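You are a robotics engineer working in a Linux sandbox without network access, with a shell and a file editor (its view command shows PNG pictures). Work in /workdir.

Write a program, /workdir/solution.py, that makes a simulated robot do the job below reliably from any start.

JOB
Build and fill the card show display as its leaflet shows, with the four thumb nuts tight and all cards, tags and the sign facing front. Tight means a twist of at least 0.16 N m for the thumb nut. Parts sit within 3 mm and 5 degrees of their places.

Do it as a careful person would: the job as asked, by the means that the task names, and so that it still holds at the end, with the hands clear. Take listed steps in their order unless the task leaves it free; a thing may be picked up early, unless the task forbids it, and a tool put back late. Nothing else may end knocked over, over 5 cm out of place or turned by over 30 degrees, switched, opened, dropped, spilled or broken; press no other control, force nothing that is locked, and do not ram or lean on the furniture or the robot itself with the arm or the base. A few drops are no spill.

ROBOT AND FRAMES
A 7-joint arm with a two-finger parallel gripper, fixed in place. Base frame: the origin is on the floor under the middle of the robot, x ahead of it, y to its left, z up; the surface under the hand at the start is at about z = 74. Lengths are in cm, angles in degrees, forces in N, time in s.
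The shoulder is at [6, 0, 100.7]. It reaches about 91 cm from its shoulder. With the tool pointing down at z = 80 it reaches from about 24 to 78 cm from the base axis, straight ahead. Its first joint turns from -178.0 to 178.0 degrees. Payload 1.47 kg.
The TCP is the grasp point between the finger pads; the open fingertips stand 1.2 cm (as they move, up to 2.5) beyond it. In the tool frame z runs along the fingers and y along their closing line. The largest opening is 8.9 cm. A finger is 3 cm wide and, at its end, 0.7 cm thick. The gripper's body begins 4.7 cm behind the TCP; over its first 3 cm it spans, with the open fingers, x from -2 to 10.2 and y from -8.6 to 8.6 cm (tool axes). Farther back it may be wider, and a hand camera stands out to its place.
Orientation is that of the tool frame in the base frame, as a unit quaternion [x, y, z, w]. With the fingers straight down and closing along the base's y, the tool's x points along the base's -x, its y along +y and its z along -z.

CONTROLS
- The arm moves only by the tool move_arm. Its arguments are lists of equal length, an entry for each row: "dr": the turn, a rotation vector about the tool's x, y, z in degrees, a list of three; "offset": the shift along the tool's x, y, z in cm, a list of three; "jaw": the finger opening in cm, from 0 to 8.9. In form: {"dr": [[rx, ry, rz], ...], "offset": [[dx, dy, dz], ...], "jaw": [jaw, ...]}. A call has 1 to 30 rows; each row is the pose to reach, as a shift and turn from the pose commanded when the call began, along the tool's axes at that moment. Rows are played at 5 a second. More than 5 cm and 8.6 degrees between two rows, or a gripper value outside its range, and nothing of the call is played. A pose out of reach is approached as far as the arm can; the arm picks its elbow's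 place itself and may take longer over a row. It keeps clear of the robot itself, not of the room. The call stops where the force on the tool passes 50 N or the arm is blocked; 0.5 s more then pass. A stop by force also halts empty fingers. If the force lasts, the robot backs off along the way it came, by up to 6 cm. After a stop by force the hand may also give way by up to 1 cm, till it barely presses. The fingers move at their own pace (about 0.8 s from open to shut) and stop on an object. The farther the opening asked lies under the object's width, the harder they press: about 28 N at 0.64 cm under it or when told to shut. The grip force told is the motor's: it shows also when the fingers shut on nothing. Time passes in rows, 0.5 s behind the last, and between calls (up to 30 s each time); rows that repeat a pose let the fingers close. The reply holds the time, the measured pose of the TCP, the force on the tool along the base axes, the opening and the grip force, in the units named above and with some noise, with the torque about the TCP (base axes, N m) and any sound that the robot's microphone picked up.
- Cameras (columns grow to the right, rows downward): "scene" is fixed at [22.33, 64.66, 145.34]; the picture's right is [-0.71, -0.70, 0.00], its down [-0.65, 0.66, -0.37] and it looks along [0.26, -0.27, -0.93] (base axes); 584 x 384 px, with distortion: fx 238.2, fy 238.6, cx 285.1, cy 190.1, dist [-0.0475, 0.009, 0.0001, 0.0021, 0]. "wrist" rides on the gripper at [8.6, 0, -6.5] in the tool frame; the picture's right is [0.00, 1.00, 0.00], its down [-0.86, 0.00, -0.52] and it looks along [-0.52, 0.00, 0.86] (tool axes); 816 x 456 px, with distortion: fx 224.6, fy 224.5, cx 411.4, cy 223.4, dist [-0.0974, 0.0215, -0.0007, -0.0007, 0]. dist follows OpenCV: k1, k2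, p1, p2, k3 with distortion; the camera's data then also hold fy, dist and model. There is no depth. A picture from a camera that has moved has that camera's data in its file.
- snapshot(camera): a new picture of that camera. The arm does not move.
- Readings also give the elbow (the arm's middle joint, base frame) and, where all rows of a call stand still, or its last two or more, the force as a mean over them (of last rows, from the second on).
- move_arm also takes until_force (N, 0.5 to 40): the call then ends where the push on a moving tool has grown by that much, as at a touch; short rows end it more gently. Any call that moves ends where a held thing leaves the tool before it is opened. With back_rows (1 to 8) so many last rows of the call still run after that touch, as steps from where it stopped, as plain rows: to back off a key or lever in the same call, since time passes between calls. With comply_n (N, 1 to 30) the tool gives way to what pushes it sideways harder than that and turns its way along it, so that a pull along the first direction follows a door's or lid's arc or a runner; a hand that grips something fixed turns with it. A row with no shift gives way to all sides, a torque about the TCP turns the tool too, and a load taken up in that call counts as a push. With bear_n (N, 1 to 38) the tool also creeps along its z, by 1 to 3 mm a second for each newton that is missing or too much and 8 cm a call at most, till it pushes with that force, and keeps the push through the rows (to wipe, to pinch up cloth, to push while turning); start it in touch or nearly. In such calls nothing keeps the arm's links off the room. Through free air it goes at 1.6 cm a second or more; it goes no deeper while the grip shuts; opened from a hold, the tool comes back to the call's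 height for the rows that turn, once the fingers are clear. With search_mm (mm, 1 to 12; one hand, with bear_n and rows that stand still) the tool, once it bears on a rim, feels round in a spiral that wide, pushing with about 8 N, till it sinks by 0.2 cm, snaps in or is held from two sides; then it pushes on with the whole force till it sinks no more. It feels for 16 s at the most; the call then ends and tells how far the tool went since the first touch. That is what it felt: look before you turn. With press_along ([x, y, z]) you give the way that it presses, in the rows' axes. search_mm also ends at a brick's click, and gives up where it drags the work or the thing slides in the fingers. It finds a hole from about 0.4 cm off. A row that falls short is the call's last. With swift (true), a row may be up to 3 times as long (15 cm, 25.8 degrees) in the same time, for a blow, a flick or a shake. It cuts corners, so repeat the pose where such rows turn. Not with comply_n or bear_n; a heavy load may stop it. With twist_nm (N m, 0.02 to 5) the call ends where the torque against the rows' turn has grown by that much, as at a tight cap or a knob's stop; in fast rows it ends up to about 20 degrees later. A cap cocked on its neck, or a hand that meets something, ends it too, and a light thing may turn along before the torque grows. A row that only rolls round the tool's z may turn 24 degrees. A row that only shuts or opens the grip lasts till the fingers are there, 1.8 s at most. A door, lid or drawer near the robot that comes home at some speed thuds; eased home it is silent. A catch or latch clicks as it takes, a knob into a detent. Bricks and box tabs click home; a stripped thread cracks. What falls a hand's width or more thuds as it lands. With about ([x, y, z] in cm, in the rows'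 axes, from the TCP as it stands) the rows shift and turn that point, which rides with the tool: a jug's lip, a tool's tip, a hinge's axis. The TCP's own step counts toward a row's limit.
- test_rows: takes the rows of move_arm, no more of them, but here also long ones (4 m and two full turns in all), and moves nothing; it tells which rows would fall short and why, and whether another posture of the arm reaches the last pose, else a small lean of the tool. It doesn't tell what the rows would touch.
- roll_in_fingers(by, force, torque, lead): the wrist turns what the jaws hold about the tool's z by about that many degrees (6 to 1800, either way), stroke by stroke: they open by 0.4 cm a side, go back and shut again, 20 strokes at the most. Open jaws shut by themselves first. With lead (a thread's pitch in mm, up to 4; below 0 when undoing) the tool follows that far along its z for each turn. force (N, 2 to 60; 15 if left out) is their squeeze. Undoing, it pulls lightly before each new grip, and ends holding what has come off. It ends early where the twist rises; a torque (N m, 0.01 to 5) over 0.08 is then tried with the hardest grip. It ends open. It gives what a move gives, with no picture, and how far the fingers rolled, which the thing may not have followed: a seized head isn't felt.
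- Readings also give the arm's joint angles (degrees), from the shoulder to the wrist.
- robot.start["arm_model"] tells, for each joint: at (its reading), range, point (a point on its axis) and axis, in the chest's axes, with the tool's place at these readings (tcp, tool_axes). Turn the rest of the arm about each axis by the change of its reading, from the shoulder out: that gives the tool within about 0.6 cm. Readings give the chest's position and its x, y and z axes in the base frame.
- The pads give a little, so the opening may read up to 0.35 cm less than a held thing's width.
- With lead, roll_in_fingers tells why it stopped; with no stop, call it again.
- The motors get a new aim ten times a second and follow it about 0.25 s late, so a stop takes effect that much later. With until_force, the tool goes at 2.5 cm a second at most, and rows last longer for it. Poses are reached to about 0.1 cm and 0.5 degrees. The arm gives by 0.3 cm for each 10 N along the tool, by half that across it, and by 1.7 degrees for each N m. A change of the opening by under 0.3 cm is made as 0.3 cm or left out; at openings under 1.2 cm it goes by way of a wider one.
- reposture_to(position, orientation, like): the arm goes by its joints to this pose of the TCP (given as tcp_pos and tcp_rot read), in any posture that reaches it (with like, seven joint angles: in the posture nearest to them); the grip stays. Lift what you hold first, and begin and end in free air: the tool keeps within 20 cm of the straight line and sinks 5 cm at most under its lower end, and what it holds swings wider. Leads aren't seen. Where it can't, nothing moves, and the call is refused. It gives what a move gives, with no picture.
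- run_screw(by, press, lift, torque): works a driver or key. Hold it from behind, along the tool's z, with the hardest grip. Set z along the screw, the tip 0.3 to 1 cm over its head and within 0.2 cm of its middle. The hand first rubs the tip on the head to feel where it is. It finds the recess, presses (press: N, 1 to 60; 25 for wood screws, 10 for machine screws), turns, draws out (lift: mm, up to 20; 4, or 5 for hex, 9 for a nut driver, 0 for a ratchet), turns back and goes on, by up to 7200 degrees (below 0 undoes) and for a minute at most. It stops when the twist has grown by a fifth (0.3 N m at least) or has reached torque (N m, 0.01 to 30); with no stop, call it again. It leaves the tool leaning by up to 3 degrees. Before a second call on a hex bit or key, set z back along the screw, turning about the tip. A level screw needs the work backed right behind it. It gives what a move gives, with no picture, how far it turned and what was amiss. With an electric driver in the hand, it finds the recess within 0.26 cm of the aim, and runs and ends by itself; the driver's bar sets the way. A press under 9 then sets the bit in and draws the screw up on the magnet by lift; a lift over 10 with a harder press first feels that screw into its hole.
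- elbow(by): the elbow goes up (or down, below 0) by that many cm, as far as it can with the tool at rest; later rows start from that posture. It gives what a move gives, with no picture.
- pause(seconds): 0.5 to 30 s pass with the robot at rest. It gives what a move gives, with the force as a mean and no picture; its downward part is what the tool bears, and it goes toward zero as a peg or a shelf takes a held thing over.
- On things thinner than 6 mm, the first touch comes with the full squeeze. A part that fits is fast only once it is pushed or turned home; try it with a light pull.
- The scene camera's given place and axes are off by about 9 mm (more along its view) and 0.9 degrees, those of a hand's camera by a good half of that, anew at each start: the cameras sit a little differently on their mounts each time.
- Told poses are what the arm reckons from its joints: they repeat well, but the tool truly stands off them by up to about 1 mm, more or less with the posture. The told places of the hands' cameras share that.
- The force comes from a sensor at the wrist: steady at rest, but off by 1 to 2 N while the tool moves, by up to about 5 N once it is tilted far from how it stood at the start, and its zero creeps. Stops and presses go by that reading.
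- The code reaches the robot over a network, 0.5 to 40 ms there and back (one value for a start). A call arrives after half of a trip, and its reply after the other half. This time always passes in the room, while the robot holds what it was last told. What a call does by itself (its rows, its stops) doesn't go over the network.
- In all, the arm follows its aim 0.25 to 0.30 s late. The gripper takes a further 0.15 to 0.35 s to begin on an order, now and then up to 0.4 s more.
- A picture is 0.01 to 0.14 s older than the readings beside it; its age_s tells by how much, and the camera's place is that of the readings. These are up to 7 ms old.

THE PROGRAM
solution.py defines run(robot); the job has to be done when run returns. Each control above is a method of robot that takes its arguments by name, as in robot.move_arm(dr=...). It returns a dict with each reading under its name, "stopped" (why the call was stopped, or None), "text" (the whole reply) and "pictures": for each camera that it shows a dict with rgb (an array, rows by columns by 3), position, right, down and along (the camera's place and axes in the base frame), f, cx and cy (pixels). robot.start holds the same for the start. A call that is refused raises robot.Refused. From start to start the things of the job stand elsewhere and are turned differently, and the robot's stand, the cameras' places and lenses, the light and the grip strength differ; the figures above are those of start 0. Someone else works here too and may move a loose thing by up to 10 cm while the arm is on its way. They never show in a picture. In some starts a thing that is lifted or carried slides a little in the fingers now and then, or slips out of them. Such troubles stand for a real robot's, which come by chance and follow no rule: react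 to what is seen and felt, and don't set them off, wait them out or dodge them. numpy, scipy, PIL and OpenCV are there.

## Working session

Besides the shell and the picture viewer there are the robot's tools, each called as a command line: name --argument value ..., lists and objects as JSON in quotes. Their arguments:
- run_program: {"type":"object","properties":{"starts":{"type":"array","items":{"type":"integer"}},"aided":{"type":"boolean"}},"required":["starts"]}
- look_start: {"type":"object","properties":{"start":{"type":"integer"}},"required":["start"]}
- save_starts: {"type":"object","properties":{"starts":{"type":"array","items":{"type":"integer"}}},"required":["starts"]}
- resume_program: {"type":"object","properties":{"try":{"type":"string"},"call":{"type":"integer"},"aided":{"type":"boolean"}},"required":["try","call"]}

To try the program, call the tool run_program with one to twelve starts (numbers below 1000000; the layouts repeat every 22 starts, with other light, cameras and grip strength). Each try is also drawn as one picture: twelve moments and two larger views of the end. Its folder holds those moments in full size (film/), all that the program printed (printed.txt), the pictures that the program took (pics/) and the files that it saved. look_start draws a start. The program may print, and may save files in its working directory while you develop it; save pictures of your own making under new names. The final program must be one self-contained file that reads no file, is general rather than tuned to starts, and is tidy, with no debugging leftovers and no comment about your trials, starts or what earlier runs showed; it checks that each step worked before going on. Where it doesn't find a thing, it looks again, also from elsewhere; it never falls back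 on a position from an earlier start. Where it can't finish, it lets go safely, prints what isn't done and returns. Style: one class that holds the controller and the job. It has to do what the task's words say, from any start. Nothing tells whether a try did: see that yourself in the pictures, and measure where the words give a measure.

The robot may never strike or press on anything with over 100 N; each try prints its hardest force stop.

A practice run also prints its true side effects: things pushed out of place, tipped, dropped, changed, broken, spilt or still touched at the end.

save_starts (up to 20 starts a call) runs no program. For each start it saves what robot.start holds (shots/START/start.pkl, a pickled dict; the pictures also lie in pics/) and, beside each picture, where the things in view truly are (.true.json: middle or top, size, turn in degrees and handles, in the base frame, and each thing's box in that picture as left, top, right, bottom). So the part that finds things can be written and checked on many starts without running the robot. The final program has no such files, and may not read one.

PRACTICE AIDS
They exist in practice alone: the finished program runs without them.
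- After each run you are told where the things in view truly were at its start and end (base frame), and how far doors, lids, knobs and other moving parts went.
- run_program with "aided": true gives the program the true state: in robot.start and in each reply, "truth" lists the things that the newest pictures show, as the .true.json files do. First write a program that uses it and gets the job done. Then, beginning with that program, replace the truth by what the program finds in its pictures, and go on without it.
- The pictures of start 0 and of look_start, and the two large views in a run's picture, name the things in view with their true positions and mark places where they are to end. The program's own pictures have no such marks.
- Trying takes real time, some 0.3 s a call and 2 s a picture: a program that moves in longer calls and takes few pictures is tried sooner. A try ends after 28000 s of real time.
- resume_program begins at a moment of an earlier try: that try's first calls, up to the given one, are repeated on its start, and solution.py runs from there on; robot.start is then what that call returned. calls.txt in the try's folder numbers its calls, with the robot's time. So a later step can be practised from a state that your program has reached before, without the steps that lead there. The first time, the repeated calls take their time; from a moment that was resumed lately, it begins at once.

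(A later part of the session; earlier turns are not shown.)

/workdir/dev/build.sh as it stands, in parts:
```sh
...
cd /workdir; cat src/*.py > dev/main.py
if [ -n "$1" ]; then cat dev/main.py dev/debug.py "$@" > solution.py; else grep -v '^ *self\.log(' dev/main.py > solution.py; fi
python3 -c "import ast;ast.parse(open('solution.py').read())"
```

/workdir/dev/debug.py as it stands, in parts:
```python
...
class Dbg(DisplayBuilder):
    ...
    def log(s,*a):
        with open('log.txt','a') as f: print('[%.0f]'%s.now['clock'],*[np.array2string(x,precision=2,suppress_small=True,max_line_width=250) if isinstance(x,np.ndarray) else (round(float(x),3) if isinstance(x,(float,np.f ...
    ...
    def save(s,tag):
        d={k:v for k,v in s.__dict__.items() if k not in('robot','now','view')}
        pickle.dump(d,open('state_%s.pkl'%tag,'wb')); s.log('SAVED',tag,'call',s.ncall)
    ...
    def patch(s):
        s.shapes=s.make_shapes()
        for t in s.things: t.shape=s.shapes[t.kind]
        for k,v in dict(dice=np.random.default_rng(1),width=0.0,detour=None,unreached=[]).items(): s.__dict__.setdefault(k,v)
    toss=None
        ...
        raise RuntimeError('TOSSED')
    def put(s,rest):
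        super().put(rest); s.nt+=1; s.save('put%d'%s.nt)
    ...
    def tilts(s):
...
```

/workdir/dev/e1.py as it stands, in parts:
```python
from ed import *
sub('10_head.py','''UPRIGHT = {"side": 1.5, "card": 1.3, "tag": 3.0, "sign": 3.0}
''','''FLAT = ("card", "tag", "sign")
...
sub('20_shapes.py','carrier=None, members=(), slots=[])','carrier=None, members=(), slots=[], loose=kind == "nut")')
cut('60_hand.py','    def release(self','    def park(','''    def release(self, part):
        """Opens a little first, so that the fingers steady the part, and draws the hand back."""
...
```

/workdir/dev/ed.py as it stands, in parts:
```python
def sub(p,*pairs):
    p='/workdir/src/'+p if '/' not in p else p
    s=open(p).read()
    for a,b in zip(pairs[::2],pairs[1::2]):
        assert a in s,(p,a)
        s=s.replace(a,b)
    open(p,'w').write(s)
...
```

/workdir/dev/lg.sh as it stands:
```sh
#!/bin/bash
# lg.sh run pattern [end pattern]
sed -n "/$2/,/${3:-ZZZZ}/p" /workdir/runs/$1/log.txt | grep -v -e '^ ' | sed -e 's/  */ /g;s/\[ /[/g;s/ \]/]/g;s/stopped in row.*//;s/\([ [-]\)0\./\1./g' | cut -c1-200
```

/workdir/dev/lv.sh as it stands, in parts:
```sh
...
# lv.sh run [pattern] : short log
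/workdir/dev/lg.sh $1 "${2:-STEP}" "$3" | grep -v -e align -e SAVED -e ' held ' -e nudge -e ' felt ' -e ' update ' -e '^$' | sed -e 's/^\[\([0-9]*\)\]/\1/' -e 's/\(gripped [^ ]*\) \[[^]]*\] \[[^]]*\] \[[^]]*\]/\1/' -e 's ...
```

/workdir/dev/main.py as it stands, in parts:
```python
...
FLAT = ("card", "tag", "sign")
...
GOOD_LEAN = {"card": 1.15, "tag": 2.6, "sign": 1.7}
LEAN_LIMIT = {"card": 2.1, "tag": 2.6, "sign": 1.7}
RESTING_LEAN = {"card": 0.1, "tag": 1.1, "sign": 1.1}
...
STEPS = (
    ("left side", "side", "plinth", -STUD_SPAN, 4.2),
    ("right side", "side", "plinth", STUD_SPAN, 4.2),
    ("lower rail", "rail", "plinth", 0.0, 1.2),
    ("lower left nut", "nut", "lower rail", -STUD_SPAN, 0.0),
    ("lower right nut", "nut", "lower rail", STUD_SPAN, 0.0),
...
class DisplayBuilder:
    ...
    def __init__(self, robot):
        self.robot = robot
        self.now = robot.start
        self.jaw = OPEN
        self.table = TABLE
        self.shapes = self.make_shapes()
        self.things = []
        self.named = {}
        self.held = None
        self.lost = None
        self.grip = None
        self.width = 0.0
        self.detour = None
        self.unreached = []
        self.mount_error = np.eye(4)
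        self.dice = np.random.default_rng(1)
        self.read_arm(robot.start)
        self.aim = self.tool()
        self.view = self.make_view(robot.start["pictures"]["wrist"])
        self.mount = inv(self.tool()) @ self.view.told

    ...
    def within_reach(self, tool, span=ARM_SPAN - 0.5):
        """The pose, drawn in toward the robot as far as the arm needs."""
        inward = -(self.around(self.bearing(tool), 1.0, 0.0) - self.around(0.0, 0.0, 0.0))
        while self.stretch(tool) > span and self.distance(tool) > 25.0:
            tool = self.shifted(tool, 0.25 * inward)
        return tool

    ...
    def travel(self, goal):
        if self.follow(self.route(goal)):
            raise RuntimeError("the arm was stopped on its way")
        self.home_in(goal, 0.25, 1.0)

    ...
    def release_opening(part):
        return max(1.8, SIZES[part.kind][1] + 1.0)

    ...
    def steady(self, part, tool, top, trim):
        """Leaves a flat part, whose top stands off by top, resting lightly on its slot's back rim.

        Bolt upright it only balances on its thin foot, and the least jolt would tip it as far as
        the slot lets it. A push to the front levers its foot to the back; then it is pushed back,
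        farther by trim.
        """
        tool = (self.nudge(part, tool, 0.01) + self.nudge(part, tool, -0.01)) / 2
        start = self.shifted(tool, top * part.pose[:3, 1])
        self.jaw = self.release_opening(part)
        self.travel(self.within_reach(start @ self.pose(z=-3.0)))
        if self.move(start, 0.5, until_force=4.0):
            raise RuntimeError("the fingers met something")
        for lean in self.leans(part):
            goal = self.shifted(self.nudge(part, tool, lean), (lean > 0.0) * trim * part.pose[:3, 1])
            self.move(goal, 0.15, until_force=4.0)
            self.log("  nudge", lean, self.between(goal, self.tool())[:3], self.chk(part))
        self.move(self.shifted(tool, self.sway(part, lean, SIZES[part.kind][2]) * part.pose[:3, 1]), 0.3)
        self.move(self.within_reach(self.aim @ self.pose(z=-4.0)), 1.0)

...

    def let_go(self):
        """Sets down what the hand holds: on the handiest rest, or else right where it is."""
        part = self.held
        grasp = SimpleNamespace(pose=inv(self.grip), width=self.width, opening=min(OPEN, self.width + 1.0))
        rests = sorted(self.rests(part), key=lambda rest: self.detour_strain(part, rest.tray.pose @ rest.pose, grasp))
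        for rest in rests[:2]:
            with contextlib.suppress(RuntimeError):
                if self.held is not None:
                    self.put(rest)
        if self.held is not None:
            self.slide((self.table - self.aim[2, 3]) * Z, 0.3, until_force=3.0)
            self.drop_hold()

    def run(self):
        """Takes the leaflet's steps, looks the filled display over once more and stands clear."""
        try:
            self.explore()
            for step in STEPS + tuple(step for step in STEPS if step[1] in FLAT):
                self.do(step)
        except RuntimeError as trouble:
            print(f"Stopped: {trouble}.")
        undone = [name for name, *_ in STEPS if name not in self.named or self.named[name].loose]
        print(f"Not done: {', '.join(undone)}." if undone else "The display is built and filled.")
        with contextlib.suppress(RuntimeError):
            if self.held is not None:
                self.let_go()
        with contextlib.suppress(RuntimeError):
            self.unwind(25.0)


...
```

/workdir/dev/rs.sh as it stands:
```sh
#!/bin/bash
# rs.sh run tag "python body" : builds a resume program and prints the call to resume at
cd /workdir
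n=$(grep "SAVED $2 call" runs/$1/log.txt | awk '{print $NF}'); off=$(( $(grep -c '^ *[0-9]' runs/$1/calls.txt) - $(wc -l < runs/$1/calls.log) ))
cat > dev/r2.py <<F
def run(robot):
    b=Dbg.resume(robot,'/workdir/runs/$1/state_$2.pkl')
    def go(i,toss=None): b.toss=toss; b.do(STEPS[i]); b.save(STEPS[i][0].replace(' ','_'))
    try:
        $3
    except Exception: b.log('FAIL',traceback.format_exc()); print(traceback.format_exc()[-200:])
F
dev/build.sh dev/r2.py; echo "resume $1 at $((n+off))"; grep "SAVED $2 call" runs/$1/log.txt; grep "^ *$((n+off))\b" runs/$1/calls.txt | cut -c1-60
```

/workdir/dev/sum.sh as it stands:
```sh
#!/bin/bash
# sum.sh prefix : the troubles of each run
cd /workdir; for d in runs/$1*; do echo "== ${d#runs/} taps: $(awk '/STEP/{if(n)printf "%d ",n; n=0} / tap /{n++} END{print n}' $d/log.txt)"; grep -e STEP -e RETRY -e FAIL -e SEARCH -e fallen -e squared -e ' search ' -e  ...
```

```bash
cd /workdir; for d in runs/0*; do l=$(grep -h -e TILTS -e END $d/log.txt 2>/dev/null | sed 's/^\[[0-9]*\] //' | tr '\n' ' '); [ -n "$l" ] && echo "${d#runs/} n$(grep -c ' nudge' $d/log.txt) $l"; done | cut -c1-130; cat runs/026_start118/printed.txt
```

```text
016_start103 n0 END [('pink p', 6), ('teal p', 6)] 
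016_start108 n0 END [('yellow', 4), ('pink p', 6), ('teal p', 6), ('displa', 6)] 
016_start109 n0 END [('yellow', 4), ('green ', 2), ('pink p', 6), ('teal p', 6)] 
016_start113 n0 END [('yellow', 2), ('pink p', 6), ('teal p', 6)] 
017_start107 n20 TILTS dis3 pur4 whi4 END dis3 pur4 whi4 
017_start109 n24 TILTS dis2 pur2 ora2 END dis2 pur2 ora2 
017_start112 n22 TILTS red2 ora2 END red2 ora2 
018_start111 n30 TILTS dis3 pur2 END dis3 pur2 whi6 
019_start111 n0 TILTS dis3 pur2 END dis3 pur2 
024_start114 n30 TILTS yel2 END yel2 
024_start115 n22 TILTS yel2 pur2 ora2 
024_start116 n26 TILTS dis4 red2 blu2 yel2 pur2 ora2 whi4 tea4 END dis4 red2 blu2 yel2 pur2 whi4 tea4 
024_start117 n24 TILTS yel2 gre2 ora2 END yel2 gre2 ora2 
027_start118 n30 TILTS red2 yel2 gre2 END red2 yel2 gre2 
027_start120 n28 TILTS  END  
028_start123 n30 TILTS  END whi1 [] 
028_start124 n22 TILTS pur2 END pur2 [] 
028_start125 n38 TILTS dis3 yel2 pur2 END dis3 yel2 pur2 [] 
028_start126 n26 TILTS red2 pur2 ora4 END red2 pur2 [] 
028_start127 n40 TILTS  END  [] 
028_start132 n30 TILTS dis2 red2 gre2 whi3 pin3 END dis2 red2 gre2 whi3 pin3 ['teal tag', 'pink tag'] 
Not done: sign.
```

```bash
cd /workdir; cat > /tmp/e.py <<'E'
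import sys; sys.path.insert(0,'/workdir/dev')
from ed import *
sub('10_head.py','LEAN_LIMIT = {"card": 2.1, "tag": 2.6, "sign": 1.7}','LEAN_LIMIT = {"card": 2.1, "tag": 3.8, "sign": 3.2}',
'''        self.unreached = []
''','''        self.unreached = []
        self.disturbed = False
''')
sub('60_hand.py','''        self.jaw = self.release_opening(part)
        self.travel(self.within_reach(start''','''        self.jaw, self.disturbed = self.release_opening(part), True
        self.travel(self.within_reach(start''')
sub('70_job.py','''            for step in STEPS + tuple(step for step in STEPS if step[1] in FLAT):
                self.do(step)
''','''            for step in STEPS:
                self.do(step)
            self.look_over()
''','''    def let_go(self):''','''    def look_over(self):
        """Checks the cards, the tags and the sign again, till a round finds nothing to set right."""
        for _ in range(4):
            self.disturbed = False
            for step in reversed(STEPS):
                if step[1] in FLAT:
                    self.do(step)
            if not self.disturbed:
                return

    def let_go(self):''','looks the filled display over once more and','looks the filled display over and')
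sub('dev/debug.py','''    def put(s,rest):''','''    T={}
    def do(s,step):
        tag=step[0].replace(' ','_'); first=not os.path.exists('state_%s.pkl'%tag)
        if first and STEPS.index(step) in s.T: s.toss=s.T[STEPS.index(step)]
        super().do(step)
        if first: s.save(tag)
    def explore(s): super().explore(); s.save('explored')
    def look_over(s): s.log('TILTS',s.tilts()); super().look_over(); s.log('END',s.tilts(),[t.name for t in s.things if t.loose])
    def put(s,rest):''','unreached=[])','unreached=[],disturbed=False)')
E
cd /workdir && python3 /tmp/e.py; cat > dev/r1.py <<'E'
def run(robot):
    b=Dbg(robot)
    try: b.run()
    except Exception: b.log('FAIL',traceback.format_exc()); print(traceback.format_exc()[-100:])
E
sed -i "s/    def go(i,toss=None): b.toss=toss; b.do(STEPS\[i\]); b.save.*/    def go(i,toss=None): b.toss=toss; b.do(STEPS[i])/" dev/rs.sh; dev/build.sh dev/r1.py; python3 -m pyflakes dev/main.py 2>&1 | head
```

```text
python3.13: No module named pyflakes
```

run_program --starts '[133,134,135,136,137,138,139,140,141,142,143,144]' --aided true

```text
start 133: the program ran to its end; ended at 2793 s after 1182 calls; force stops 0; side effects: none; picture: runs/033_start133/film.png
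truly, at the start (base frame, cm): display plinth middle [34.4, 45.8, 75.1], turned -46.0 degrees; slotted rail middle [55.9, 18.8, 76.0], turned 43.0 degrees; slotted rail middle [59.7, 14.7, 76.0], turned 43.0 degrees; stepped side middle [46.6, 18.4, 80.3], turned -47.0 degrees; stepped side middle [56.8, 28.0, 80.3], turned -47.0 degrees; red card slab middle [8.8, 72.5, 81.7], turned -47.0 degrees; blue card slab middle [-1.3, 63.0, 81.7], turned -47.0 degrees; yellow card slab middle [15.4, 78.8, 81.7], turned -47.0 degrees; green card slab middle [5.4, 69.3, 81.7], turned -47.0 degrees; purple card slab middle [12.1, 75.7, 81.7], turned -47.0 degrees; orange card slab middle [2.1, 66.2, 81.7], turned -47.0 degrees; white price tag middle [11.3, 58.4, 77.0], turned -47.0 degrees; pink price tag middle [15.7, 62.5, 77.0], turned -47.0 degrees; teal price tag middle [7.0, 54.3, 77.0], turned -47.0 degrees; display sign middle [21.4, 68.2, 76.4], turned -47.0 degrees; thumb nut middle [39.9, 21.1, 75.6], turned 133.0 degrees
truly, at the end (base frame, cm): display plinth middle [34.4, 45.8, 75.1], turned -46.0 degrees; slotted rail middle [39.5, 50.8, 83.5], turned 134.0 degrees; slotted rail middle [35.2, 46.6, 79.5], turned 135.0 degrees; stepped side middle [46.3, 39.6, 80.2], turned -46.0 degrees; stepped side middle [28.4, 57.9, 80.2], turned -46.0 degrees; red card slab middle [26.6, 47.3, 81.4], turned -46.0 degrees; blue card slab middle [35.7, 38.0, 81.4], turned -46.0 degrees; yellow card slab middle [30.6, 51.3, 85.8], turned -45.0 degrees; green card slab middle [39.8, 42.0, 85.8], turned -45.0 degrees; purple card slab middle [35.0, 55.5, 89.8], turned -46.0 degrees; orange card slab middle [44.1, 46.2, 89.8], turned -46.0 degrees; white price tag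 middle [31.1, 42.7, 77.3], turned -46.0 degrees; pink price tag middle [35.2, 46.6, 81.7], turned -45.0 degrees; teal price tag middle [39.5, 50.8, 85.7], turned -46.0 degrees; display sign middle [28.5, 40.1, 76.7], turned -46.0 degrees; thumb nut middle [48.5, 41.6, 85.3], turned -127.0 degrees
The display is built and filled.

start 134: the program ran to its end; ended at 2201 s after 905 calls; force stops 0; side effects: none; picture: runs/033_start134/film.png
truly, at the start (base frame, cm): display plinth middle [45.8, 35.6, 75.1], turned -149.0 degrees; slotted rail middle [69.5, 10.6, 76.0], turned 56.0 degrees; slotted rail middle [74.2, 7.5, 76.0], turned 56.0 degrees; stepped side middle [60.5, 8.3, 80.3], turned -34.0 degrees; stepped side middle [68.4, 19.9, 80.3], turned -34.0 degrees; red card slab middle [21.2, 60.1, 81.7], turned -54.0 degrees; blue card slab middle [10.1, 51.9, 81.7], turned -54.0 degrees; yellow card slab middle [28.7, 65.6, 81.7], turned -54.0 degrees; green card slab middle [17.5, 57.4, 81.7], turned -54.0 degrees; purple card slab middle [25.0, 62.8, 81.7], turned -54.0 degrees; orange card slab middle [13.8, 54.6, 81.7], turned -54.0 degrees; white price tag middle [22.1, 45.8, 77.0], turned -54.0 degrees; pink price tag middle [26.9, 49.4, 77.0], turned -54.0 degrees; teal price tag middle [17.3, 42.3, 77.0], turned -54.0 degrees; display sign middle [33.2, 54.3, 76.4], turned -54.0 degrees; thumb nut middle [53.5, 9.5, 75.6], turned 146.0 degrees
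truly, at the end (base frame, cm): display plinth middle [45.8, 35.6, 75.1], turned -149.0 degrees; slotted rail middle [49.6, 29.5, 83.5], turned 32.0 degrees; slotted rail middle [46.5, 34.6, 79.5], turned 32.0 degrees; stepped side middle [37.1, 25.3, 80.2], turned -149.0 degrees; stepped side middle [58.9, 38.7, 80.2], turned -149.0 degrees; red card slab middle [49.1, 42.8, 81.4], turned -149.0 degrees; blue card slab middle [38.0, 36.1, 81.4], turned -149.0 degrees; yellow card slab middle [52.1, 38.0, 85.8], turned -148.0 degrees; green card slab middle [40.9, 31.1, 85.8], turned -148.0 degrees; purple card slab middle [55.1, 32.9, 89.8], turned -148.0 degrees; orange card slab middle [44.1, 26.1, 89.8], turned -148.0 degrees; white price tag middle [43.5, 39.5, 77.3], turned -149.0 degrees; pink price tag middle [46.5, 34.6, 81.7], turned -148.0 degrees; teal price tag middle [49.7, 29.5, 85.7], turned -148.0 degrees; display sign middle [41.6, 42.6, 76.7], turned -149.0 degrees; thumb nut middle [57.3, 41.2, 81.3], turned -108.0 degrees
The display is built and filled.

start 135: the program ran to its end; ended at 2325 s after 1000 calls; force stops 0; side effects: none; picture: runs/033_start135/film.png
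truly, at the start (base frame, cm): display plinth middle [45.5, 36.4, 75.1], turned -50.0 degrees; slotted rail middle [68.3, 11.9, 76.0], turned -131.0 degrees; slotted rail middle [71.0, 5.6, 76.0], turned 43.0 degrees; stepped side middle [57.9, 9.4, 80.3], turned -47.0 degrees; stepped side middle [68.2, 18.9, 80.3], turned -47.0 degrees; red card slab middle [17.8, 62.6, 81.7], turned -47.0 degrees; blue card slab middle [7.7, 53.1, 81.7], turned -47.0 degrees; yellow card slab middle [24.5, 68.9, 81.7], turned -47.0 degrees; green card slab middle [14.4, 59.4, 81.7], turned -47.0 degrees; purple card slab middle [21.2, 65.7, 81.7], turned -47.0 degrees; orange card slab middle [11.1, 56.2, 81.7], turned -47.0 degrees; white price tag middle [20.3, 48.5, 77.0], turned -47.0 degrees; pink price tag middle [24.7, 52.6, 77.0], turned -47.0 degrees; teal price tag middle [16.0, 44.4, 77.0], turned -47.0 degrees; display sign middle [30.4, 58.2, 76.4], turned -47.0 degrees; thumb nut middle [51.3, 12.1, 75.6], turned 133.0 degrees
truly, at the end (base frame, cm): display plinth middle [45.5, 36.5, 75.1], turned -50.0 degrees; slotted rail middle [51.1, 41.2, 83.5], turned -50.0 degrees; slotted rail middle [46.4, 37.2, 79.5], turned 130.0 degrees; stepped side middle [57.0, 29.3, 80.2], turned -50.0 degrees; stepped side middle [40.5, 49.0, 80.2], turned -50.0 degrees; red card slab middle [37.9, 38.6, 81.4], turned -50.0 degrees; blue card slab middle [46.2, 28.7, 81.4], turned -50.0 degrees; yellow card slab middle [42.3, 42.3, 85.8], turned -50.0 degrees; green card slab middle [50.6, 32.3, 85.8], turned -50.0 degrees; purple card slab middle [46.9, 46.1, 89.8], turned -50.0 degrees; orange card slab middle [55.2, 36.3, 89.8], turned -50.0 degrees; white price tag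 middle [42.1, 33.6, 77.3], turned -50.0 degrees; pink price tag middle [46.5, 37.3, 81.7], turned -50.0 degrees; teal price tag middle [51.1, 41.2, 85.7], turned -50.0 degrees; display sign middle [39.3, 31.2, 76.7], turned -50.0 degrees; thumb nut middle [38.2, 47.0, 81.3], turned -116.0 degrees
Not done: pink tag.

start 136: the program ran to its end; ended at 2290 s after 954 calls; force stops 0; side effects: none; picture: runs/033_start136/film.png
truly, at the start (base frame, cm): display plinth middle [42.4, 37.9, 75.1], turned -125.0 degrees; slotted rail middle [64.5, 12.5, 76.0], turned 43.0 degrees; slotted rail middle [65.1, 4.9, 76.0], turned -144.0 degrees; stepped side middle [55.2, 12.3, 80.3], turned -47.0 degrees; stepped side middle [65.5, 21.8, 80.3], turned -47.0 degrees; red card slab middle [15.6, 64.3, 81.7], turned -39.0 degrees; blue card slab middle [6.9, 53.5, 81.7], turned -39.0 degrees; yellow card slab middle [21.4, 71.4, 81.7], turned -39.0 degrees; green card slab middle [12.7, 60.7, 81.7], turned -39.0 degrees; purple card slab middle [18.5, 67.9, 81.7], turned -39.0 degrees; orange card slab middle [9.8, 57.1, 81.7], turned -39.0 degrees; white price tag middle [20.0, 50.7, 77.0], turned -39.0 degrees; pink price tag middle [23.8, 55.3, 77.0], turned -39.0 degrees; teal price tag middle [16.3, 46.0, 77.0], turned -39.0 degrees; display sign middle [28.7, 61.7, 76.4], turned -39.0 degrees; thumb nut middle [47.7, 14.1, 75.6], turned -136.0 degrees
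truly, at the end (base frame, cm): display plinth middle [42.4, 37.9, 75.1], turned -125.0 degrees; slotted rail middle [43.4, 37.1, 79.5], turned 55.0 degrees; slotted rail middle [48.3, 33.8, 83.5], turned -125.0 degrees; stepped side middle [38.5, 25.0, 80.2], turned -125.0 degrees; stepped side middle [53.2, 46.0, 80.2], turned -125.0 degrees; red card slab middle [42.5, 45.8, 81.4], turned -125.0 degrees; blue card slab middle [35.0, 35.1, 81.4], turned -125.0 degrees; yellow card slab middle [47.2, 42.5, 85.8], turned -125.0 degrees; green card slab middle [39.7, 31.8, 85.8], turned -125.0 degrees; purple card slab middle [52.1, 39.1, 89.8], turned -125.0 degrees; orange card slab middle [44.6, 28.4, 89.8], turned -125.0 degrees; white price tag middle [38.8, 40.4, 77.3], turned -125.0 degrees; pink price tag middle [43.4, 37.1, 81.7], turned -125.0 degrees; teal price tag middle [48.3, 33.8, 85.7], turned -125.0 degrees; display sign middle [35.7, 42.5, 76.7], turned -125.0 degrees; thumb nut middle [50.7, 47.7, 81.3], turned -40.0 degrees
The display is built and filled.

start 137: the program ran to its end; ended at 2332 s after 965 calls; force stops 0; side effects: none; picture: runs/033_start137/film.png
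truly, at the start (base frame, cm): display plinth middle [30.3, 34.4, 75.1], turned -38.0 degrees; slotted rail middle [60.0, 12.1, 76.0], turned 48.0 degrees; slotted rail middle [66.3, 10.7, 76.0], turned 44.0 degrees; stepped side middle [50.8, 11.1, 80.3], turned -42.0 degrees; stepped side middle [60.2, 21.4, 80.3], turned -42.0 degrees; red card slab middle [7.0, 66.6, 81.7], turned -45.0 degrees; blue card slab middle [-2.7, 56.8, 81.7], turned -45.0 degrees; yellow card slab middle [13.4, 73.1, 81.7], turned -45.0 degrees; green card slab middle [3.7, 63.3, 81.7], turned -45.0 degrees; purple card slab middle [10.2, 69.9, 81.7], turned -45.0 degrees; orange card slab middle [0.5, 60.0, 81.7], turned -45.0 degrees; white price tag middle [10.0, 52.6, 77.0], turned -45.0 degrees; pink price tag middle [14.2, 56.9, 77.0], turned -45.0 degrees; teal price tag middle [5.8, 48.3, 77.0], turned -45.0 degrees; display sign middle [19.7, 62.7, 76.4], turned -45.0 degrees; thumb nut middle [46.3, 13.1, 75.6], turned -158.0 degrees
truly, at the end (base frame, cm): display plinth middle [30.3, 34.4, 75.1], turned -38.0 degrees; slotted rail middle [34.6, 40.0, 83.5], turned 142.0 degrees; slotted rail middle [31.0, 35.3, 79.5], turned 142.0 degrees; stepped side middle [42.9, 29.7, 80.2], turned -39.0 degrees; stepped side middle [22.9, 45.6, 80.2], turned -38.0 degrees; red card slab middle [22.4, 34.9, 81.4], turned -38.0 degrees; blue card slab middle [32.6, 26.8, 81.4], turned -38.0 degrees; yellow card slab middle [25.9, 39.4, 85.8], turned -38.0 degrees; green card slab middle [36.1, 31.4, 85.8], turned -38.0 degrees; purple card slab middle [29.5, 44.0, 89.8], turned -38.0 degrees; orange card slab middle [39.7, 35.9, 89.8], turned -38.0 degrees; white price tag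 middle [27.5, 30.9, 77.3], turned -38.0 degrees; pink price tag middle [31.1, 35.3, 81.7], turned -38.0 degrees; teal price tag middle [34.7, 40.0, 85.7], turned -38.0 degrees; display sign middle [25.2, 28.0, 76.7], turned -38.0 degrees; thumb nut middle [44.8, 32.0, 85.3], turned -9.0 degrees
The display is built and filled.

start 138: the program ran to its end; ended at 2652 s after 1140 calls; force stops 0; side effects: none; picture: runs/033_start138/film.png
truly, at the start (base frame, cm): display plinth middle [31.0, 45.0, 75.1], turned -64.0 degrees; slotted rail middle [57.4, 21.1, 76.0], turned 45.0 degrees; slotted rail middle [61.3, 17.2, 76.0], turned 45.0 degrees; stepped side middle [48.1, 20.5, 80.3], turned -45.0 degrees; stepped side middle [58.0, 30.4, 80.3], turned -45.0 degrees; red card slab middle [7.1, 74.6, 81.7], turned -45.0 degrees; blue card slab middle [-2.6, 64.8, 81.7], turned -45.0 degrees; yellow card slab middle [13.6, 81.1, 81.7], turned -45.0 degrees; green card slab middle [3.9, 71.3, 81.7], turned -45.0 degrees; purple card slab middle [10.4, 77.9, 81.7], turned -45.0 degrees; orange card slab middle [0.6, 68.1, 81.7], turned -45.0 degrees; white price tag middle [10.1, 60.6, 77.0], turned -45.0 degrees; pink price tag middle [14.4, 64.8, 77.0], turned -45.0 degrees; teal price tag middle [5.9, 56.4, 77.0], turned -45.0 degrees; display sign middle [19.9, 70.6, 76.4], turned -45.0 degrees; thumb nut middle [41.4, 23.0, 75.6], turned 135.0 degrees
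truly, at the end (base frame, cm): display plinth middle [31.1, 45.0, 75.1], turned -64.0 degrees; slotted rail middle [32.2, 45.5, 79.5], turned 116.0 degrees; slotted rail middle [37.5, 48.1, 83.5], turned 117.0 degrees; stepped side middle [40.6, 35.5, 80.2], turned -64.0 degrees; stepped side middle [29.1, 58.3, 80.2], turned -63.0 degrees; red card slab middle [24.2, 48.8, 81.4], turned -64.0 degrees; blue card slab middle [30.0, 37.2, 81.4], turned -64.0 degrees; yellow card slab middle [29.4, 51.4, 85.8], turned -64.0 degrees; green card slab middle [35.2, 39.7, 85.8], turned -64.0 degrees; purple card slab middle [34.6, 54.0, 89.8], turned -63.0 degrees; orange card slab middle [40.4, 42.4, 89.8], turned -63.0 degrees; white price tag middle [27.1, 43.0, 77.3], turned -64.0 degrees; pink price tag middle [32.2, 45.6, 81.7], turned -64.0 degrees; teal price tag middle [37.5, 48.1, 85.7], turned -63.0 degrees; display sign middle [23.8, 41.4, 76.7], turned -64.0 degrees; thumb nut middle [26.4, 57.0, 81.3], turned -101.0 degrees
The display is built and filled.

start 139: the program ran to its end; ended at 3135 s after 1362 calls; force stops 0; side effects: none; picture: runs/033_start139/film.png
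truly, at the start (base frame, cm): display plinth middle [26.9, 40.8, 75.1], turned 165.0 degrees; slotted rail middle [53.8, 17.6, 76.0], turned 45.0 degrees; slotted rail middle [58.5, 8.7, 75.8], turned -120.0 degrees; stepped side middle [44.5, 17.0, 80.3], turned -45.0 degrees; stepped side middle [54.4, 26.9, 80.3], turned -45.0 degrees; red card slab middle [3.6, 71.1, 81.7], turned -45.0 degrees; blue card slab middle [-6.2, 61.3, 81.7], turned -45.0 degrees; yellow card slab middle [10.1, 77.6, 81.7], turned -45.0 degrees; green card slab middle [0.4, 67.8, 81.7], turned -45.0 degrees; purple card slab middle [6.9, 74.3, 81.7], turned -45.0 degrees; orange card slab middle [-2.9, 64.6, 81.7], turned -45.0 degrees; white price tag middle [6.6, 57.1, 77.0], turned -45.0 degrees; pink price tag middle [10.8, 61.3, 77.0], turned -45.0 degrees; teal price tag middle [2.3, 52.8, 77.0], turned -45.0 degrees; display sign middle [16.3, 67.1, 76.4], turned -45.0 degrees; thumb nut middle [37.8, 19.4, 75.6], turned 135.0 degrees
truly, at the end (base frame, cm): display plinth middle [26.9, 40.8, 75.1], turned 166.0 degrees; slotted rail middle [26.6, 39.6, 79.5], turned -14.0 degrees; slotted rail middle [25.2, 33.9, 83.5], turned 166.0 degrees; stepped side middle [13.5, 39.9, 80.2], turned 165.0 degrees; stepped side middle [38.3, 33.6, 80.2], turned 166.0 degrees; red card slab middle [34.3, 43.5, 81.4], turned 166.0 degrees; blue card slab middle [21.7, 46.7, 81.4], turned 166.0 degrees; yellow card slab middle [32.9, 38.0, 85.8], turned 166.0 degrees; green card slab middle [20.3, 41.2, 85.8], turned 166.0 degrees; purple card slab middle [31.5, 32.3, 89.8], turned 166.0 degrees; orange card slab middle [18.8, 35.5, 89.8], turned 166.0 degrees; white price tag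 middle [28.0, 45.2, 77.3], turned 166.0 degrees; pink price tag middle [26.6, 39.5, 81.7], turned 166.0 degrees; teal price tag middle [25.2, 33.9, 85.7], turned 166.0 degrees; display sign middle [28.9, 48.7, 76.7], turned 166.0 degrees; thumb nut middle [12.7, 37.0, 85.3], turned -98.0 degrees
The display is built and filled.

start 140: the program ran to its end; ended at 2217 s after 955 calls; force stops 0; side effects: none; picture: runs/033_start140/film.png
truly, at the start (base frame, cm): display plinth middle [44.5, 5.6, 75.1], turned -89.0 degrees; slotted rail middle [44.0, -31.9, 76.0], turned 2.0 degrees; slotted rail middle [44.1, -37.5, 76.0], turned 2.0 degrees; stepped side middle [36.8, -25.9, 80.3], turned -88.0 degrees; stepped side middle [50.8, -25.5, 80.3], turned -88.0 degrees; red card slab middle [47.8, 42.7, 81.7], turned -90.0 degrees; blue card slab middle [34.0, 42.7, 81.7], turned -90.0 degrees; yellow card slab middle [57.0, 42.7, 81.7], turned -90.0 degrees; green card slab middle [43.2, 42.7, 81.7], turned -90.0 degrees; purple card slab middle [52.4, 42.7, 81.7], turned -90.0 degrees; orange card slab middle [38.6, 42.7, 81.7], turned -90.0 degrees; white price tag middle [40.0, 30.7, 77.0], turned -90.0 degrees; pink price tag middle [46.0, 30.7, 77.0], turned -90.0 degrees; teal price tag middle [34.0, 30.7, 77.0], turned -90.0 degrees; display sign middle [54.0, 30.9, 76.4], turned -90.0 degrees; thumb nut middle [33.6, -19.5, 75.6], turned 92.0 degrees
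truly, at the end (base frame, cm): display plinth middle [44.5, 5.6, 75.1], turned -90.0 degrees; slotted rail middle [45.8, 5.6, 79.5], turned 91.0 degrees; slotted rail middle [51.7, 5.7, 83.5], turned 90.0 degrees; stepped side middle [48.9, -7.2, 80.2], turned -90.0 degrees; stepped side middle [48.6, 18.4, 80.2], turned -90.0 degrees; red card slab middle [40.0, 12.0, 81.4], turned -90.0 degrees; blue card slab middle [40.1, -1.0, 81.4], turned -90.0 degrees; yellow card slab middle [45.7, 12.2, 85.8], turned -89.0 degrees; green card slab middle [45.9, -0.9, 85.8], turned -89.0 degrees; purple card slab middle [51.7, 12.2, 89.8], turned -90.0 degrees; orange card slab middle [51.7, -0.8, 89.8], turned -90.0 degrees; white price tag middle [40.0, 5.6, 77.3], turned -90.0 degrees; pink price tag middle [45.8, 5.7, 81.7], turned -89.0 degrees; teal price tag middle [51.8, 5.6, 85.7], turned -90.0 degrees; display sign middle [36.3, 5.5, 76.7], turned -90.0 degrees; thumb nut middle [51.9, -7.2, 85.3], turned -178.0 degrees
The display is built and filled.

start 141: the program ran to its end; ended at 2226 s after 950 calls; force stops 0; side effects: none; picture: runs/033_start141/film.png
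truly, at the start (base frame, cm): display plinth middle [33.3, 32.5, 75.1], turned -57.0 degrees; slotted rail middle [61.3, 8.0, 76.0], turned 50.0 degrees; slotted rail middle [65.6, 4.4, 76.0], turned 50.0 degrees; stepped side middle [52.1, 6.6, 80.3], turned -40.0 degrees; stepped side middle [61.0, 17.3, 80.3], turned -40.0 degrees; red card slab middle [9.5, 62.5, 81.7], turned -45.0 degrees; blue card slab middle [-0.2, 52.7, 81.7], turned -45.0 degrees; yellow card slab middle [15.9, 69.1, 81.7], turned -45.0 degrees; green card slab middle [6.2, 59.3, 81.7], turned -45.0 degrees; purple card slab middle [12.7, 65.8, 81.7], turned -45.0 degrees; orange card slab middle [3.0, 56.0, 81.7], turned -45.0 degrees; white price tag middle [12.5, 48.6, 77.0], turned -45.0 degrees; pink price tag middle [16.8, 52.8, 77.0], turned -45.0 degrees; teal price tag middle [8.3, 44.3, 77.0], turned -45.0 degrees; display sign middle [22.2, 58.7, 76.4], turned -45.0 degrees; thumb nut middle [46.6, 9.7, 75.6], turned 164.0 degrees
truly, at the end (base frame, cm): display plinth middle [33.2, 32.5, 75.1], turned -57.0 degrees; slotted rail middle [34.3, 33.2, 79.5], turned 124.0 degrees; slotted rail middle [39.2, 36.5, 83.5], turned 124.0 degrees; stepped side middle [43.8, 24.1, 80.2], turned -57.0 degrees; stepped side middle [29.7, 45.5, 80.2], turned -57.0 degrees; red card slab middle [25.9, 35.5, 81.4], turned -57.0 degrees; blue card slab middle [33.2, 24.6, 81.4], turned -57.0 degrees; yellow card slab middle [30.7, 38.7, 85.8], turned -56.0 degrees; green card slab middle [38.0, 27.8, 85.8], turned -56.0 degrees; purple card slab middle [35.7, 41.9, 89.8], turned -56.0 degrees; orange card slab middle [42.8, 31.1, 89.8], turned -56.0 degrees; white price tag middle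 [29.5, 30.0, 77.3], turned -57.0 degrees; pink price tag middle [34.3, 33.2, 81.7], turned -56.0 degrees; teal price tag middle [39.2, 36.5, 85.7], turned -56.0 degrees; display sign middle [26.4, 28.0, 76.7], turned -57.0 degrees; thumb nut middle [46.3, 25.8, 85.3], turned -97.0 degrees
The display is built and filled.

start 142: the program ran to its end; ended at 2310 s after 997 calls; force stops 0; side effects: none; picture: runs/033_start142/film.png
truly, at the start (base frame, cm): display plinth middle [48.3, -0.5, 75.1], turned -84.0 degrees; slotted rail middle [43.9, -35.5, 76.0], turned 2.0 degrees; slotted rail middle [41.9, -45.3, 75.7], turned 10.0 degrees; stepped side middle [36.7, -29.6, 80.3], turned -88.0 degrees; stepped side middle [50.7, -29.1, 80.3], turned -88.0 degrees; red card slab middle [45.0, 37.4, 81.7], turned -90.0 degrees; blue card slab middle [31.2, 37.4, 81.7], turned -90.0 degrees; yellow card slab middle [54.2, 37.5, 81.7], turned -90.0 degrees; green card slab middle [40.4, 37.4, 81.7], turned -90.0 degrees; purple card slab middle [49.6, 37.5, 81.7], turned -90.0 degrees; orange card slab middle [35.8, 37.4, 81.7], turned -90.0 degrees; white price tag middle [37.3, 25.4, 77.0], turned -90.0 degrees; pink price tag middle [43.3, 25.4, 77.0], turned -90.0 degrees; teal price tag middle [31.3, 25.4, 77.0], turned -90.0 degrees; display sign middle [51.3, 25.7, 76.4], turned -90.0 degrees; thumb nut middle [31.8, -25.1, 75.6], turned -123.0 degrees
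truly, at the end (base frame, cm): display plinth middle [48.4, -0.5, 75.1], turned -85.0 degrees; slotted rail middle [49.6, -0.3, 79.5], turned -84.0 degrees; slotted rail middle [55.6, 0.1, 83.5], turned -84.0 degrees; stepped side middle [53.8, -12.9, 80.2], turned -85.0 degrees; stepped side middle [51.3, 12.6, 80.2], turned -85.0 degrees; red card slab middle [43.3, 5.5, 81.4], turned -85.0 degrees; blue card slab middle [44.5, -7.4, 81.4], turned -85.0 degrees; yellow card slab middle [49.1, 6.2, 85.8], turned -84.0 degrees; green card slab middle [50.3, -6.8, 85.8], turned -84.0 degrees; purple card slab middle [55.0, 6.5, 89.8], turned -84.0 degrees; orange card slab middle [56.2, -6.3, 89.8], turned -84.0 degrees; white price tag middle [43.8, -1.0, 77.3], turned -85.0 degrees; pink price tag middle [49.6, -0.3, 81.7], turned -84.0 degrees; teal price tag middle [55.6, 0.1, 85.7], turned -84.0 degrees; display sign middle [40.2, -1.3, 76.7], turned -85.0 degrees; thumb nut middle [56.8, -12.6, 85.3], turned -7.0 degrees
The display is built and filled.

start 143: the program ran to its end; ended at 2296 s after 981 calls; force stops 0; side effects: none; picture: runs/033_start143/film.png
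truly, at the start (base frame, cm): display plinth middle [44.1, -3.2, 75.1], turned -88.0 degrees; slotted rail middle [45.0, -38.4, 76.0], turned 4.0 degrees; slotted rail middle [39.5, -44.2, 76.0], turned 9.0 degrees; stepped side middle [37.6, -32.8, 80.3], turned -86.0 degrees; stepped side middle [51.5, -31.8, 80.3], turned -86.0 degrees; red card slab middle [45.3, 36.5, 81.7], turned -85.0 degrees; blue card slab middle [31.5, 35.2, 81.7], turned -85.0 degrees; yellow card slab middle [54.4, 37.3, 81.7], turned -85.0 degrees; green card slab middle [40.7, 36.1, 81.7], turned -85.0 degrees; purple card slab middle [49.9, 36.9, 81.7], turned -85.0 degrees; orange card slab middle [36.1, 35.7, 81.7], turned -85.0 degrees; white price tag middle [38.6, 23.8, 77.0], turned -85.0 degrees; pink price tag middle [44.6, 24.4, 77.0], turned -85.0 degrees; teal price tag middle [32.6, 23.3, 77.0], turned -85.0 degrees; display sign middle [52.5, 25.3, 76.4], turned -85.0 degrees; thumb nut middle [34.1, -26.6, 75.6], turned 94.0 degrees
truly, at the end (base frame, cm): display plinth middle [44.1, -3.2, 75.1], turned -88.0 degrees; slotted rail middle [51.4, -2.9, 83.5], turned -88.0 degrees; slotted rail middle [45.4, -3.1, 79.5], turned -88.0 degrees; stepped side middle [48.8, -15.8, 80.2], turned -88.0 degrees; stepped side middle [47.9, 9.8, 80.2], turned -88.0 degrees; red card slab middle [39.5, 3.2, 81.4], turned -88.0 degrees; blue card slab middle [39.9, -9.8, 81.4], turned -88.0 degrees; yellow card slab middle [45.2, 3.4, 85.8], turned -88.0 degrees; green card slab middle [45.7, -9.6, 85.8], turned -88.0 degrees; purple card slab middle [51.2, 3.6, 89.8], turned -88.0 degrees; orange card slab middle [51.7, -9.3, 89.8], turned -88.0 degrees; white price tag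 middle [39.7, -3.3, 77.3], turned -88.0 degrees; pink price tag middle [45.4, -3.1, 81.7], turned -88.0 degrees; teal price tag middle [51.5, -2.9, 85.7], turned -88.0 degrees; display sign middle [36.0, -3.5, 76.7], turned -88.0 degrees; thumb nut middle [51.8, -15.7, 85.3], turned -157.0 degrees
The display is built and filled.

start 144: the program ran to its end; ended at 861 s after 349 calls; force stops 0; side effects: none; picture: runs/033_start144/film.png
truly, at the start (base frame, cm): display plinth middle [35.0, 47.2, 75.1], turned -164.0 degrees; slotted rail middle [56.3, 20.0, 76.0], turned 47.0 degrees; slotted rail middle [63.1, 14.4, 75.9], turned 37.0 degrees; stepped side middle [47.1, 19.0, 80.3], turned -43.0 degrees; stepped side middle [56.6, 29.3, 80.3], turned -43.0 degrees; red card slab middle [6.1, 73.4, 81.7], turned -45.0 degrees; blue card slab middle [-3.7, 63.7, 81.7], turned -45.0 degrees; yellow card slab middle [12.7, 79.8, 81.7], turned -45.0 degrees; green card slab middle [2.8, 70.1, 81.7], turned -45.0 degrees; purple card slab middle [9.4, 76.6, 81.7], turned -45.0 degrees; orange card slab middle [-0.5, 66.9, 81.7], turned -45.0 degrees; white price tag middle [8.9, 59.3, 77.0], turned -45.0 degrees; pink price tag middle [13.2, 63.5, 77.0], turned -45.0 degrees; teal price tag middle [4.7, 55.1, 77.0], turned -45.0 degrees; display sign middle [18.8, 69.3, 76.4], turned -45.0 degrees; thumb nut middle [40.3, 21.2, 75.6], turned 137.0 degrees
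truly, at the end (base frame, cm): display plinth middle [35.0, 47.0, 75.1], turned -165.0 degrees; slotted rail middle [35.5, 45.5, 79.7], turned 15.0 degrees; slotted rail middle [63.0, 25.3, 76.0], turned 48.0 degrees; stepped side middle [23.9, 39.3, 80.9], turned -165.0 degrees; stepped side middle [48.5, 46.1, 80.9], turned -165.0 degrees; red card slab middle [6.1, 73.4, 81.7], turned -45.0 degrees; blue card slab middle [-3.7, 63.7, 81.7], turned -45.0 degrees; yellow card slab middle [12.7, 79.8, 81.7], turned -45.0 degrees; green card slab middle [2.8, 70.1, 81.7], turned -45.0 degrees; purple card slab middle [9.4, 76.6, 81.7], turned -45.0 degrees; orange card slab middle [-0.5, 66.9, 81.7], turned -45.0 degrees; white price tag middle [8.9, 59.3, 77.0], turned -45.0 degrees; pink price tag middle [13.2, 63.5, 77.0], turned -45.0 degrees; teal price tag middle [4.7, 55.1, 77.0], turned -45.0 degrees; display sign middle [18.8, 69.3, 76.4], turned -45.0 degrees; thumb nut middle [40.3, 21.2, 75.6], turned 137.0 degrees
Stopped: at the upper rail, the hand met something.
Not done: upper rail, upper left nut, upper right nut, white tag, pink tag, teal tag, sign, blue card, red card, green card, yellow card, orange card, purple card.
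```

```bash
cd /workdir; dev/sum.sh 033 14; grep -c binds runs/033*/log.txt | grep -v :0
```

```text
== 033_start133 taps: 3 1 1 3 3 1 3 1 1 1 4 1 1 1 1 2 1 2 0
left side: [113] RETRY it slipped out of the fingers []
lower rail: [303] RETRY it isn't where it was []
upper right nut: [1110] RETRY it slipped out of the fingers []
teal tag: [1564] RETRY it slipped out of the fingers [('teal price tag', [22.3, 58.2, 74.6], -46.0, 90)]
purple card: [2692] TILTS 
white tag: [2787] END []
== 033_start134 taps: 1 2 1 1 1 1 1 4 1 1 1 1 1 1 2 1 1 1 0
left side: [160] RETRY it isn't seen in its place []
purple card: [2110] TILTS 
white tag: [2195] END []
== 033_start135 taps: 3 1 1 1 3 1 4 3 1 1 1 1 1 1 1 1 1 1 0
green card: [1923] RETRY the fingers met something []
purple card: [2224] TILTS 
white tag: [2319] END ['pink tag']
== 033_start136 taps: 1 2 1 1 3 1 3 7 1 1 1 1 1 1 1 2 1 1 0
upper left nut: [726] RETRY it isn't where it was []
purple card: [2184] TILTS 
white tag: [2285] END []
== 033_start137 taps: 3 1 1 1 1 1 3 3 1 1 1 1 1 1 1 2 1 2 0
purple card: [2231] TILTS 
white tag: [2326] END []
== 033_start138 taps: 3 1 3 2 1 1 4 1 1 1 1 1 1 2 1 2 1 2 0
: [51] SEARCH plinth
purple card: [2549] TILTS 
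white tag: [2647] END []
== 033_start139 taps: 4 2 1 3 1 1 8 4 8 8 3 3 1 2 1 3 3 5 0
yellow card: [2207] RETRY the arm was stopped on its way []
purple card: [3050] TILTS 
white tag: [3131] END []
== 033_start140 taps: 3 1 1 3 1 1 1 1 1 3 1 3 1 1 1 1 1 1 0
purple card: [2011] TILTS ora4
white tag: [2212] END []
== 033_start141 taps: 3 1 1 1 1 3 1 1 1 1 1 1 1 1 1 1 1 1 0
purple card: [2000] TILTS blu2
white tag: [2220] END []
== 033_start142 taps: 3 1 3 1 1 1 1 1 5 7 3 1 3 1 1 1 1 1 0
purple card: [2209] TILTS whi3
white tag: [2304] END whi3 []
== 033_start143 taps: 3 1 1 1 1 1 1 1 1 1 1 1 1 1 1 1 1 1 0
purple card: [2048] TILTS gre4
white tag: [2290] END []
== 033_start144 taps: 1 1 1 1 1 5
upper rail: [735] RETRY it doesn't go onto its studs []
upper rail: [746] RETRY the hand met something [('stepped side', [23.9, 39.3, 80.9], -165.0, 10), ('stepped side', [48.5, 46.1, 80.9], -165.0, 10)]
upper rail: [758] RETRY the hand met something [('stepped side', [23.9, 39.3, 80.9], -165.0, 10), ('stepped side', [48.5, 46.1, 80.9], -165.0, 10)]
upper rail: [770] RETRY the hand met something [('stepped side', [23.9, 39.3, 80.9], -165.0, 10), ('stepped side', [48.5, 46.1, 80.9], -165.0, 10)]
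upper rail: [781] RETRY the hand met something [('stepped side', [23.9, 39.3, 80.9], -165.0, 10), ('stepped side', [48.5, 46.1, 80.9], -165.0, 10)]
upper rail: [793] RETRY the hand met something [('stepped side', [23.9, 39.3, 80.9], -165.0, 10), ('stepped side', [48.5, 46.1, 80.9], -165.0, 10)]
upper rail: [804] RETRY the hand met something [('stepped side', [23.9, 39.3, 80.9], -165.0, 10), ('stepped side', [48.5, 46.1, 80.9], -165.0, 10)]
upper rail: [816] RETRY the hand met something [('stepped side', [23.9, 39.3, 80.9], -165.0, 10), ('stepped side', [48.5, 46.1, 80.9], -165.0, 10)]
upper rail: [828] RETRY the hand met something [('stepped side', [23.9, 39.3, 80.9], -165.0, 10), ('stepped side', [48.5, 46.1, 80.9], -165.0, 10)]
upper rail: [839] RETRY the hand met something [('stepped side', [23.9, 39.3, 80.9], -165.0, 10), ('stepped side', [48.5, 46.1, 80.9], -165.0, 10)]
runs/033_start144/log.txt:3
```

```bash
cd /workdir; dev/lg.sh 033_start144 "STEP upper rail" | grep -v SAVED | head -28 | cut -c1-160; grep "SAVED [ur][pe][pt]\|SAVED lower_right" runs/033_start144/log.txt | head -3; dev/lg.sh 033_start144 "STEP left side" "STEP upper rail" | grep -e home -e stance -e tight | cut -c1-130
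```

```text
[658] STEP upper rail
[658] pick None [. . 2.93] [.04 .18 .98] 2.8 4.4
[665] update rail .94 1.0 [.03 .04 .01 .26 .15 -.08]
[673] gripped 2.81 [.57 .03 -.08] [-.01 .05 -.01] [. .01 -.03 .12 -.07 -.03] [3.4 41.7 9.6 89.4 2.7 56.1 -27.1]
[675] lifted 2.81 [.4 . -1.3] [-.02 .06 .] T:0.1 .0 -.8 tilt 11 !!
[682] align plinth .85 .614 [.03 . .01 .53 .05 -.52]
[684] held T:0.0 .1 -.8 tilt 0 !!
[684] watch .905 1.0 [-. -.01 -.8 -. -.14 -.04] T:0.0 .1 -.8 tilt 0 !!
[684] align plinth .906 .656 [.02 .01 .03 .58 -.03 .03]
[691] tap [. .] -.474
[694] home [.04 .05 1.98 .27 .1 -.05] [.7 .6 1.2] [-.15 .18 -.05]
[695] binds 1.284 [.3 1.5 -4.6] [-.09 .03 .12]
[705] tap [.12 .] .066
[706] binds .3 [. 1.2 -1.3] [-.03 -.11 .1]
[709] binds .25 [-.2 1. -1.1] [-.02 .06 .12]
[718] tap [-.12 .] .046
[726] tap [. .1] .076
[734] tap [. -.1] .306
[735] RETRY it doesn't go onto its studs []
[742] align plinth .686 .57 [-.06 .36 .14 -.52 .23 -1.02]
[745] held T:0.0 .0 .0 tilt 4 !!
[745] watch .902 .8 [-.06 .01 .05 . 4.04 -.03] T:0.0 .0 .0 tilt 4 !!
[745] align plinth .678 .557 [. -.03 .14 -.35 .25 .15]
[746] RETRY the hand met something [('stepped side', [23.9, 39.3, 80.9], -165.0, 10), ('stepped side', [48.5, 46.1, 80.9], -165.0, 10)]
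[754] align plinth .751 .577 [.05 -.04 .08 -.28 .06 .17]
[756] held T:-.0 .0 .0 tilt 1
[756] watch .899 .7 [-.01 -.03 .03 .01 -1.14 .08] T:-.0 .0 .0 tilt 1
[756] align plinth .721 .518 [.02 -.02 -.01 -.31 .15 -.05]
[658] SAVED lower_right_nut call 215
[735] SAVED retry1 call 265
[746] SAVED retry2 call 273
[128] home [-.06 .03 -.01 . .19 .2] [.2 -.3 3.7] [.14 .09 .01]
[148] stance left side .691 -.008 T:0.1 .0 .0 tilt 0
[193] home [-.02 -.02 .01 -.07 .15 -.08] [-.3 -.1 .4] [-.07 .01 .03]
[212] stance right side .738 .003 T:-.0 .0 .0 tilt 0
[248] home [.07 .04 -.01 .18 -.12 -.36] [.2 -.6 .5] [.05 .18 .01]
[254] stance lower rail .931 -.005 T:-.1 -.0 .0 tilt 0
[290] home [.02 -.01 .59 .05 -.13 -.28] [.6 -.1 .4] [.1 .08 .01]
[448] tight True [.4 1. -.5] [-.02 .11 -.2]
[454] stance lower left nut .873 .007 T:-7.5 -28.3 -5.7 tilt 0 !!
[494] home [.02 .07 .57 .06 -.05 -.17] [.3 -.2 1.3] [-.11 .06 .]
[652] tight True [1.2 -1.2 .] [-.1 .04 -.27]
[658] stance lower right nut .862 -.023 T:17.1 -21.3 -6.0 tilt 0 !!
```

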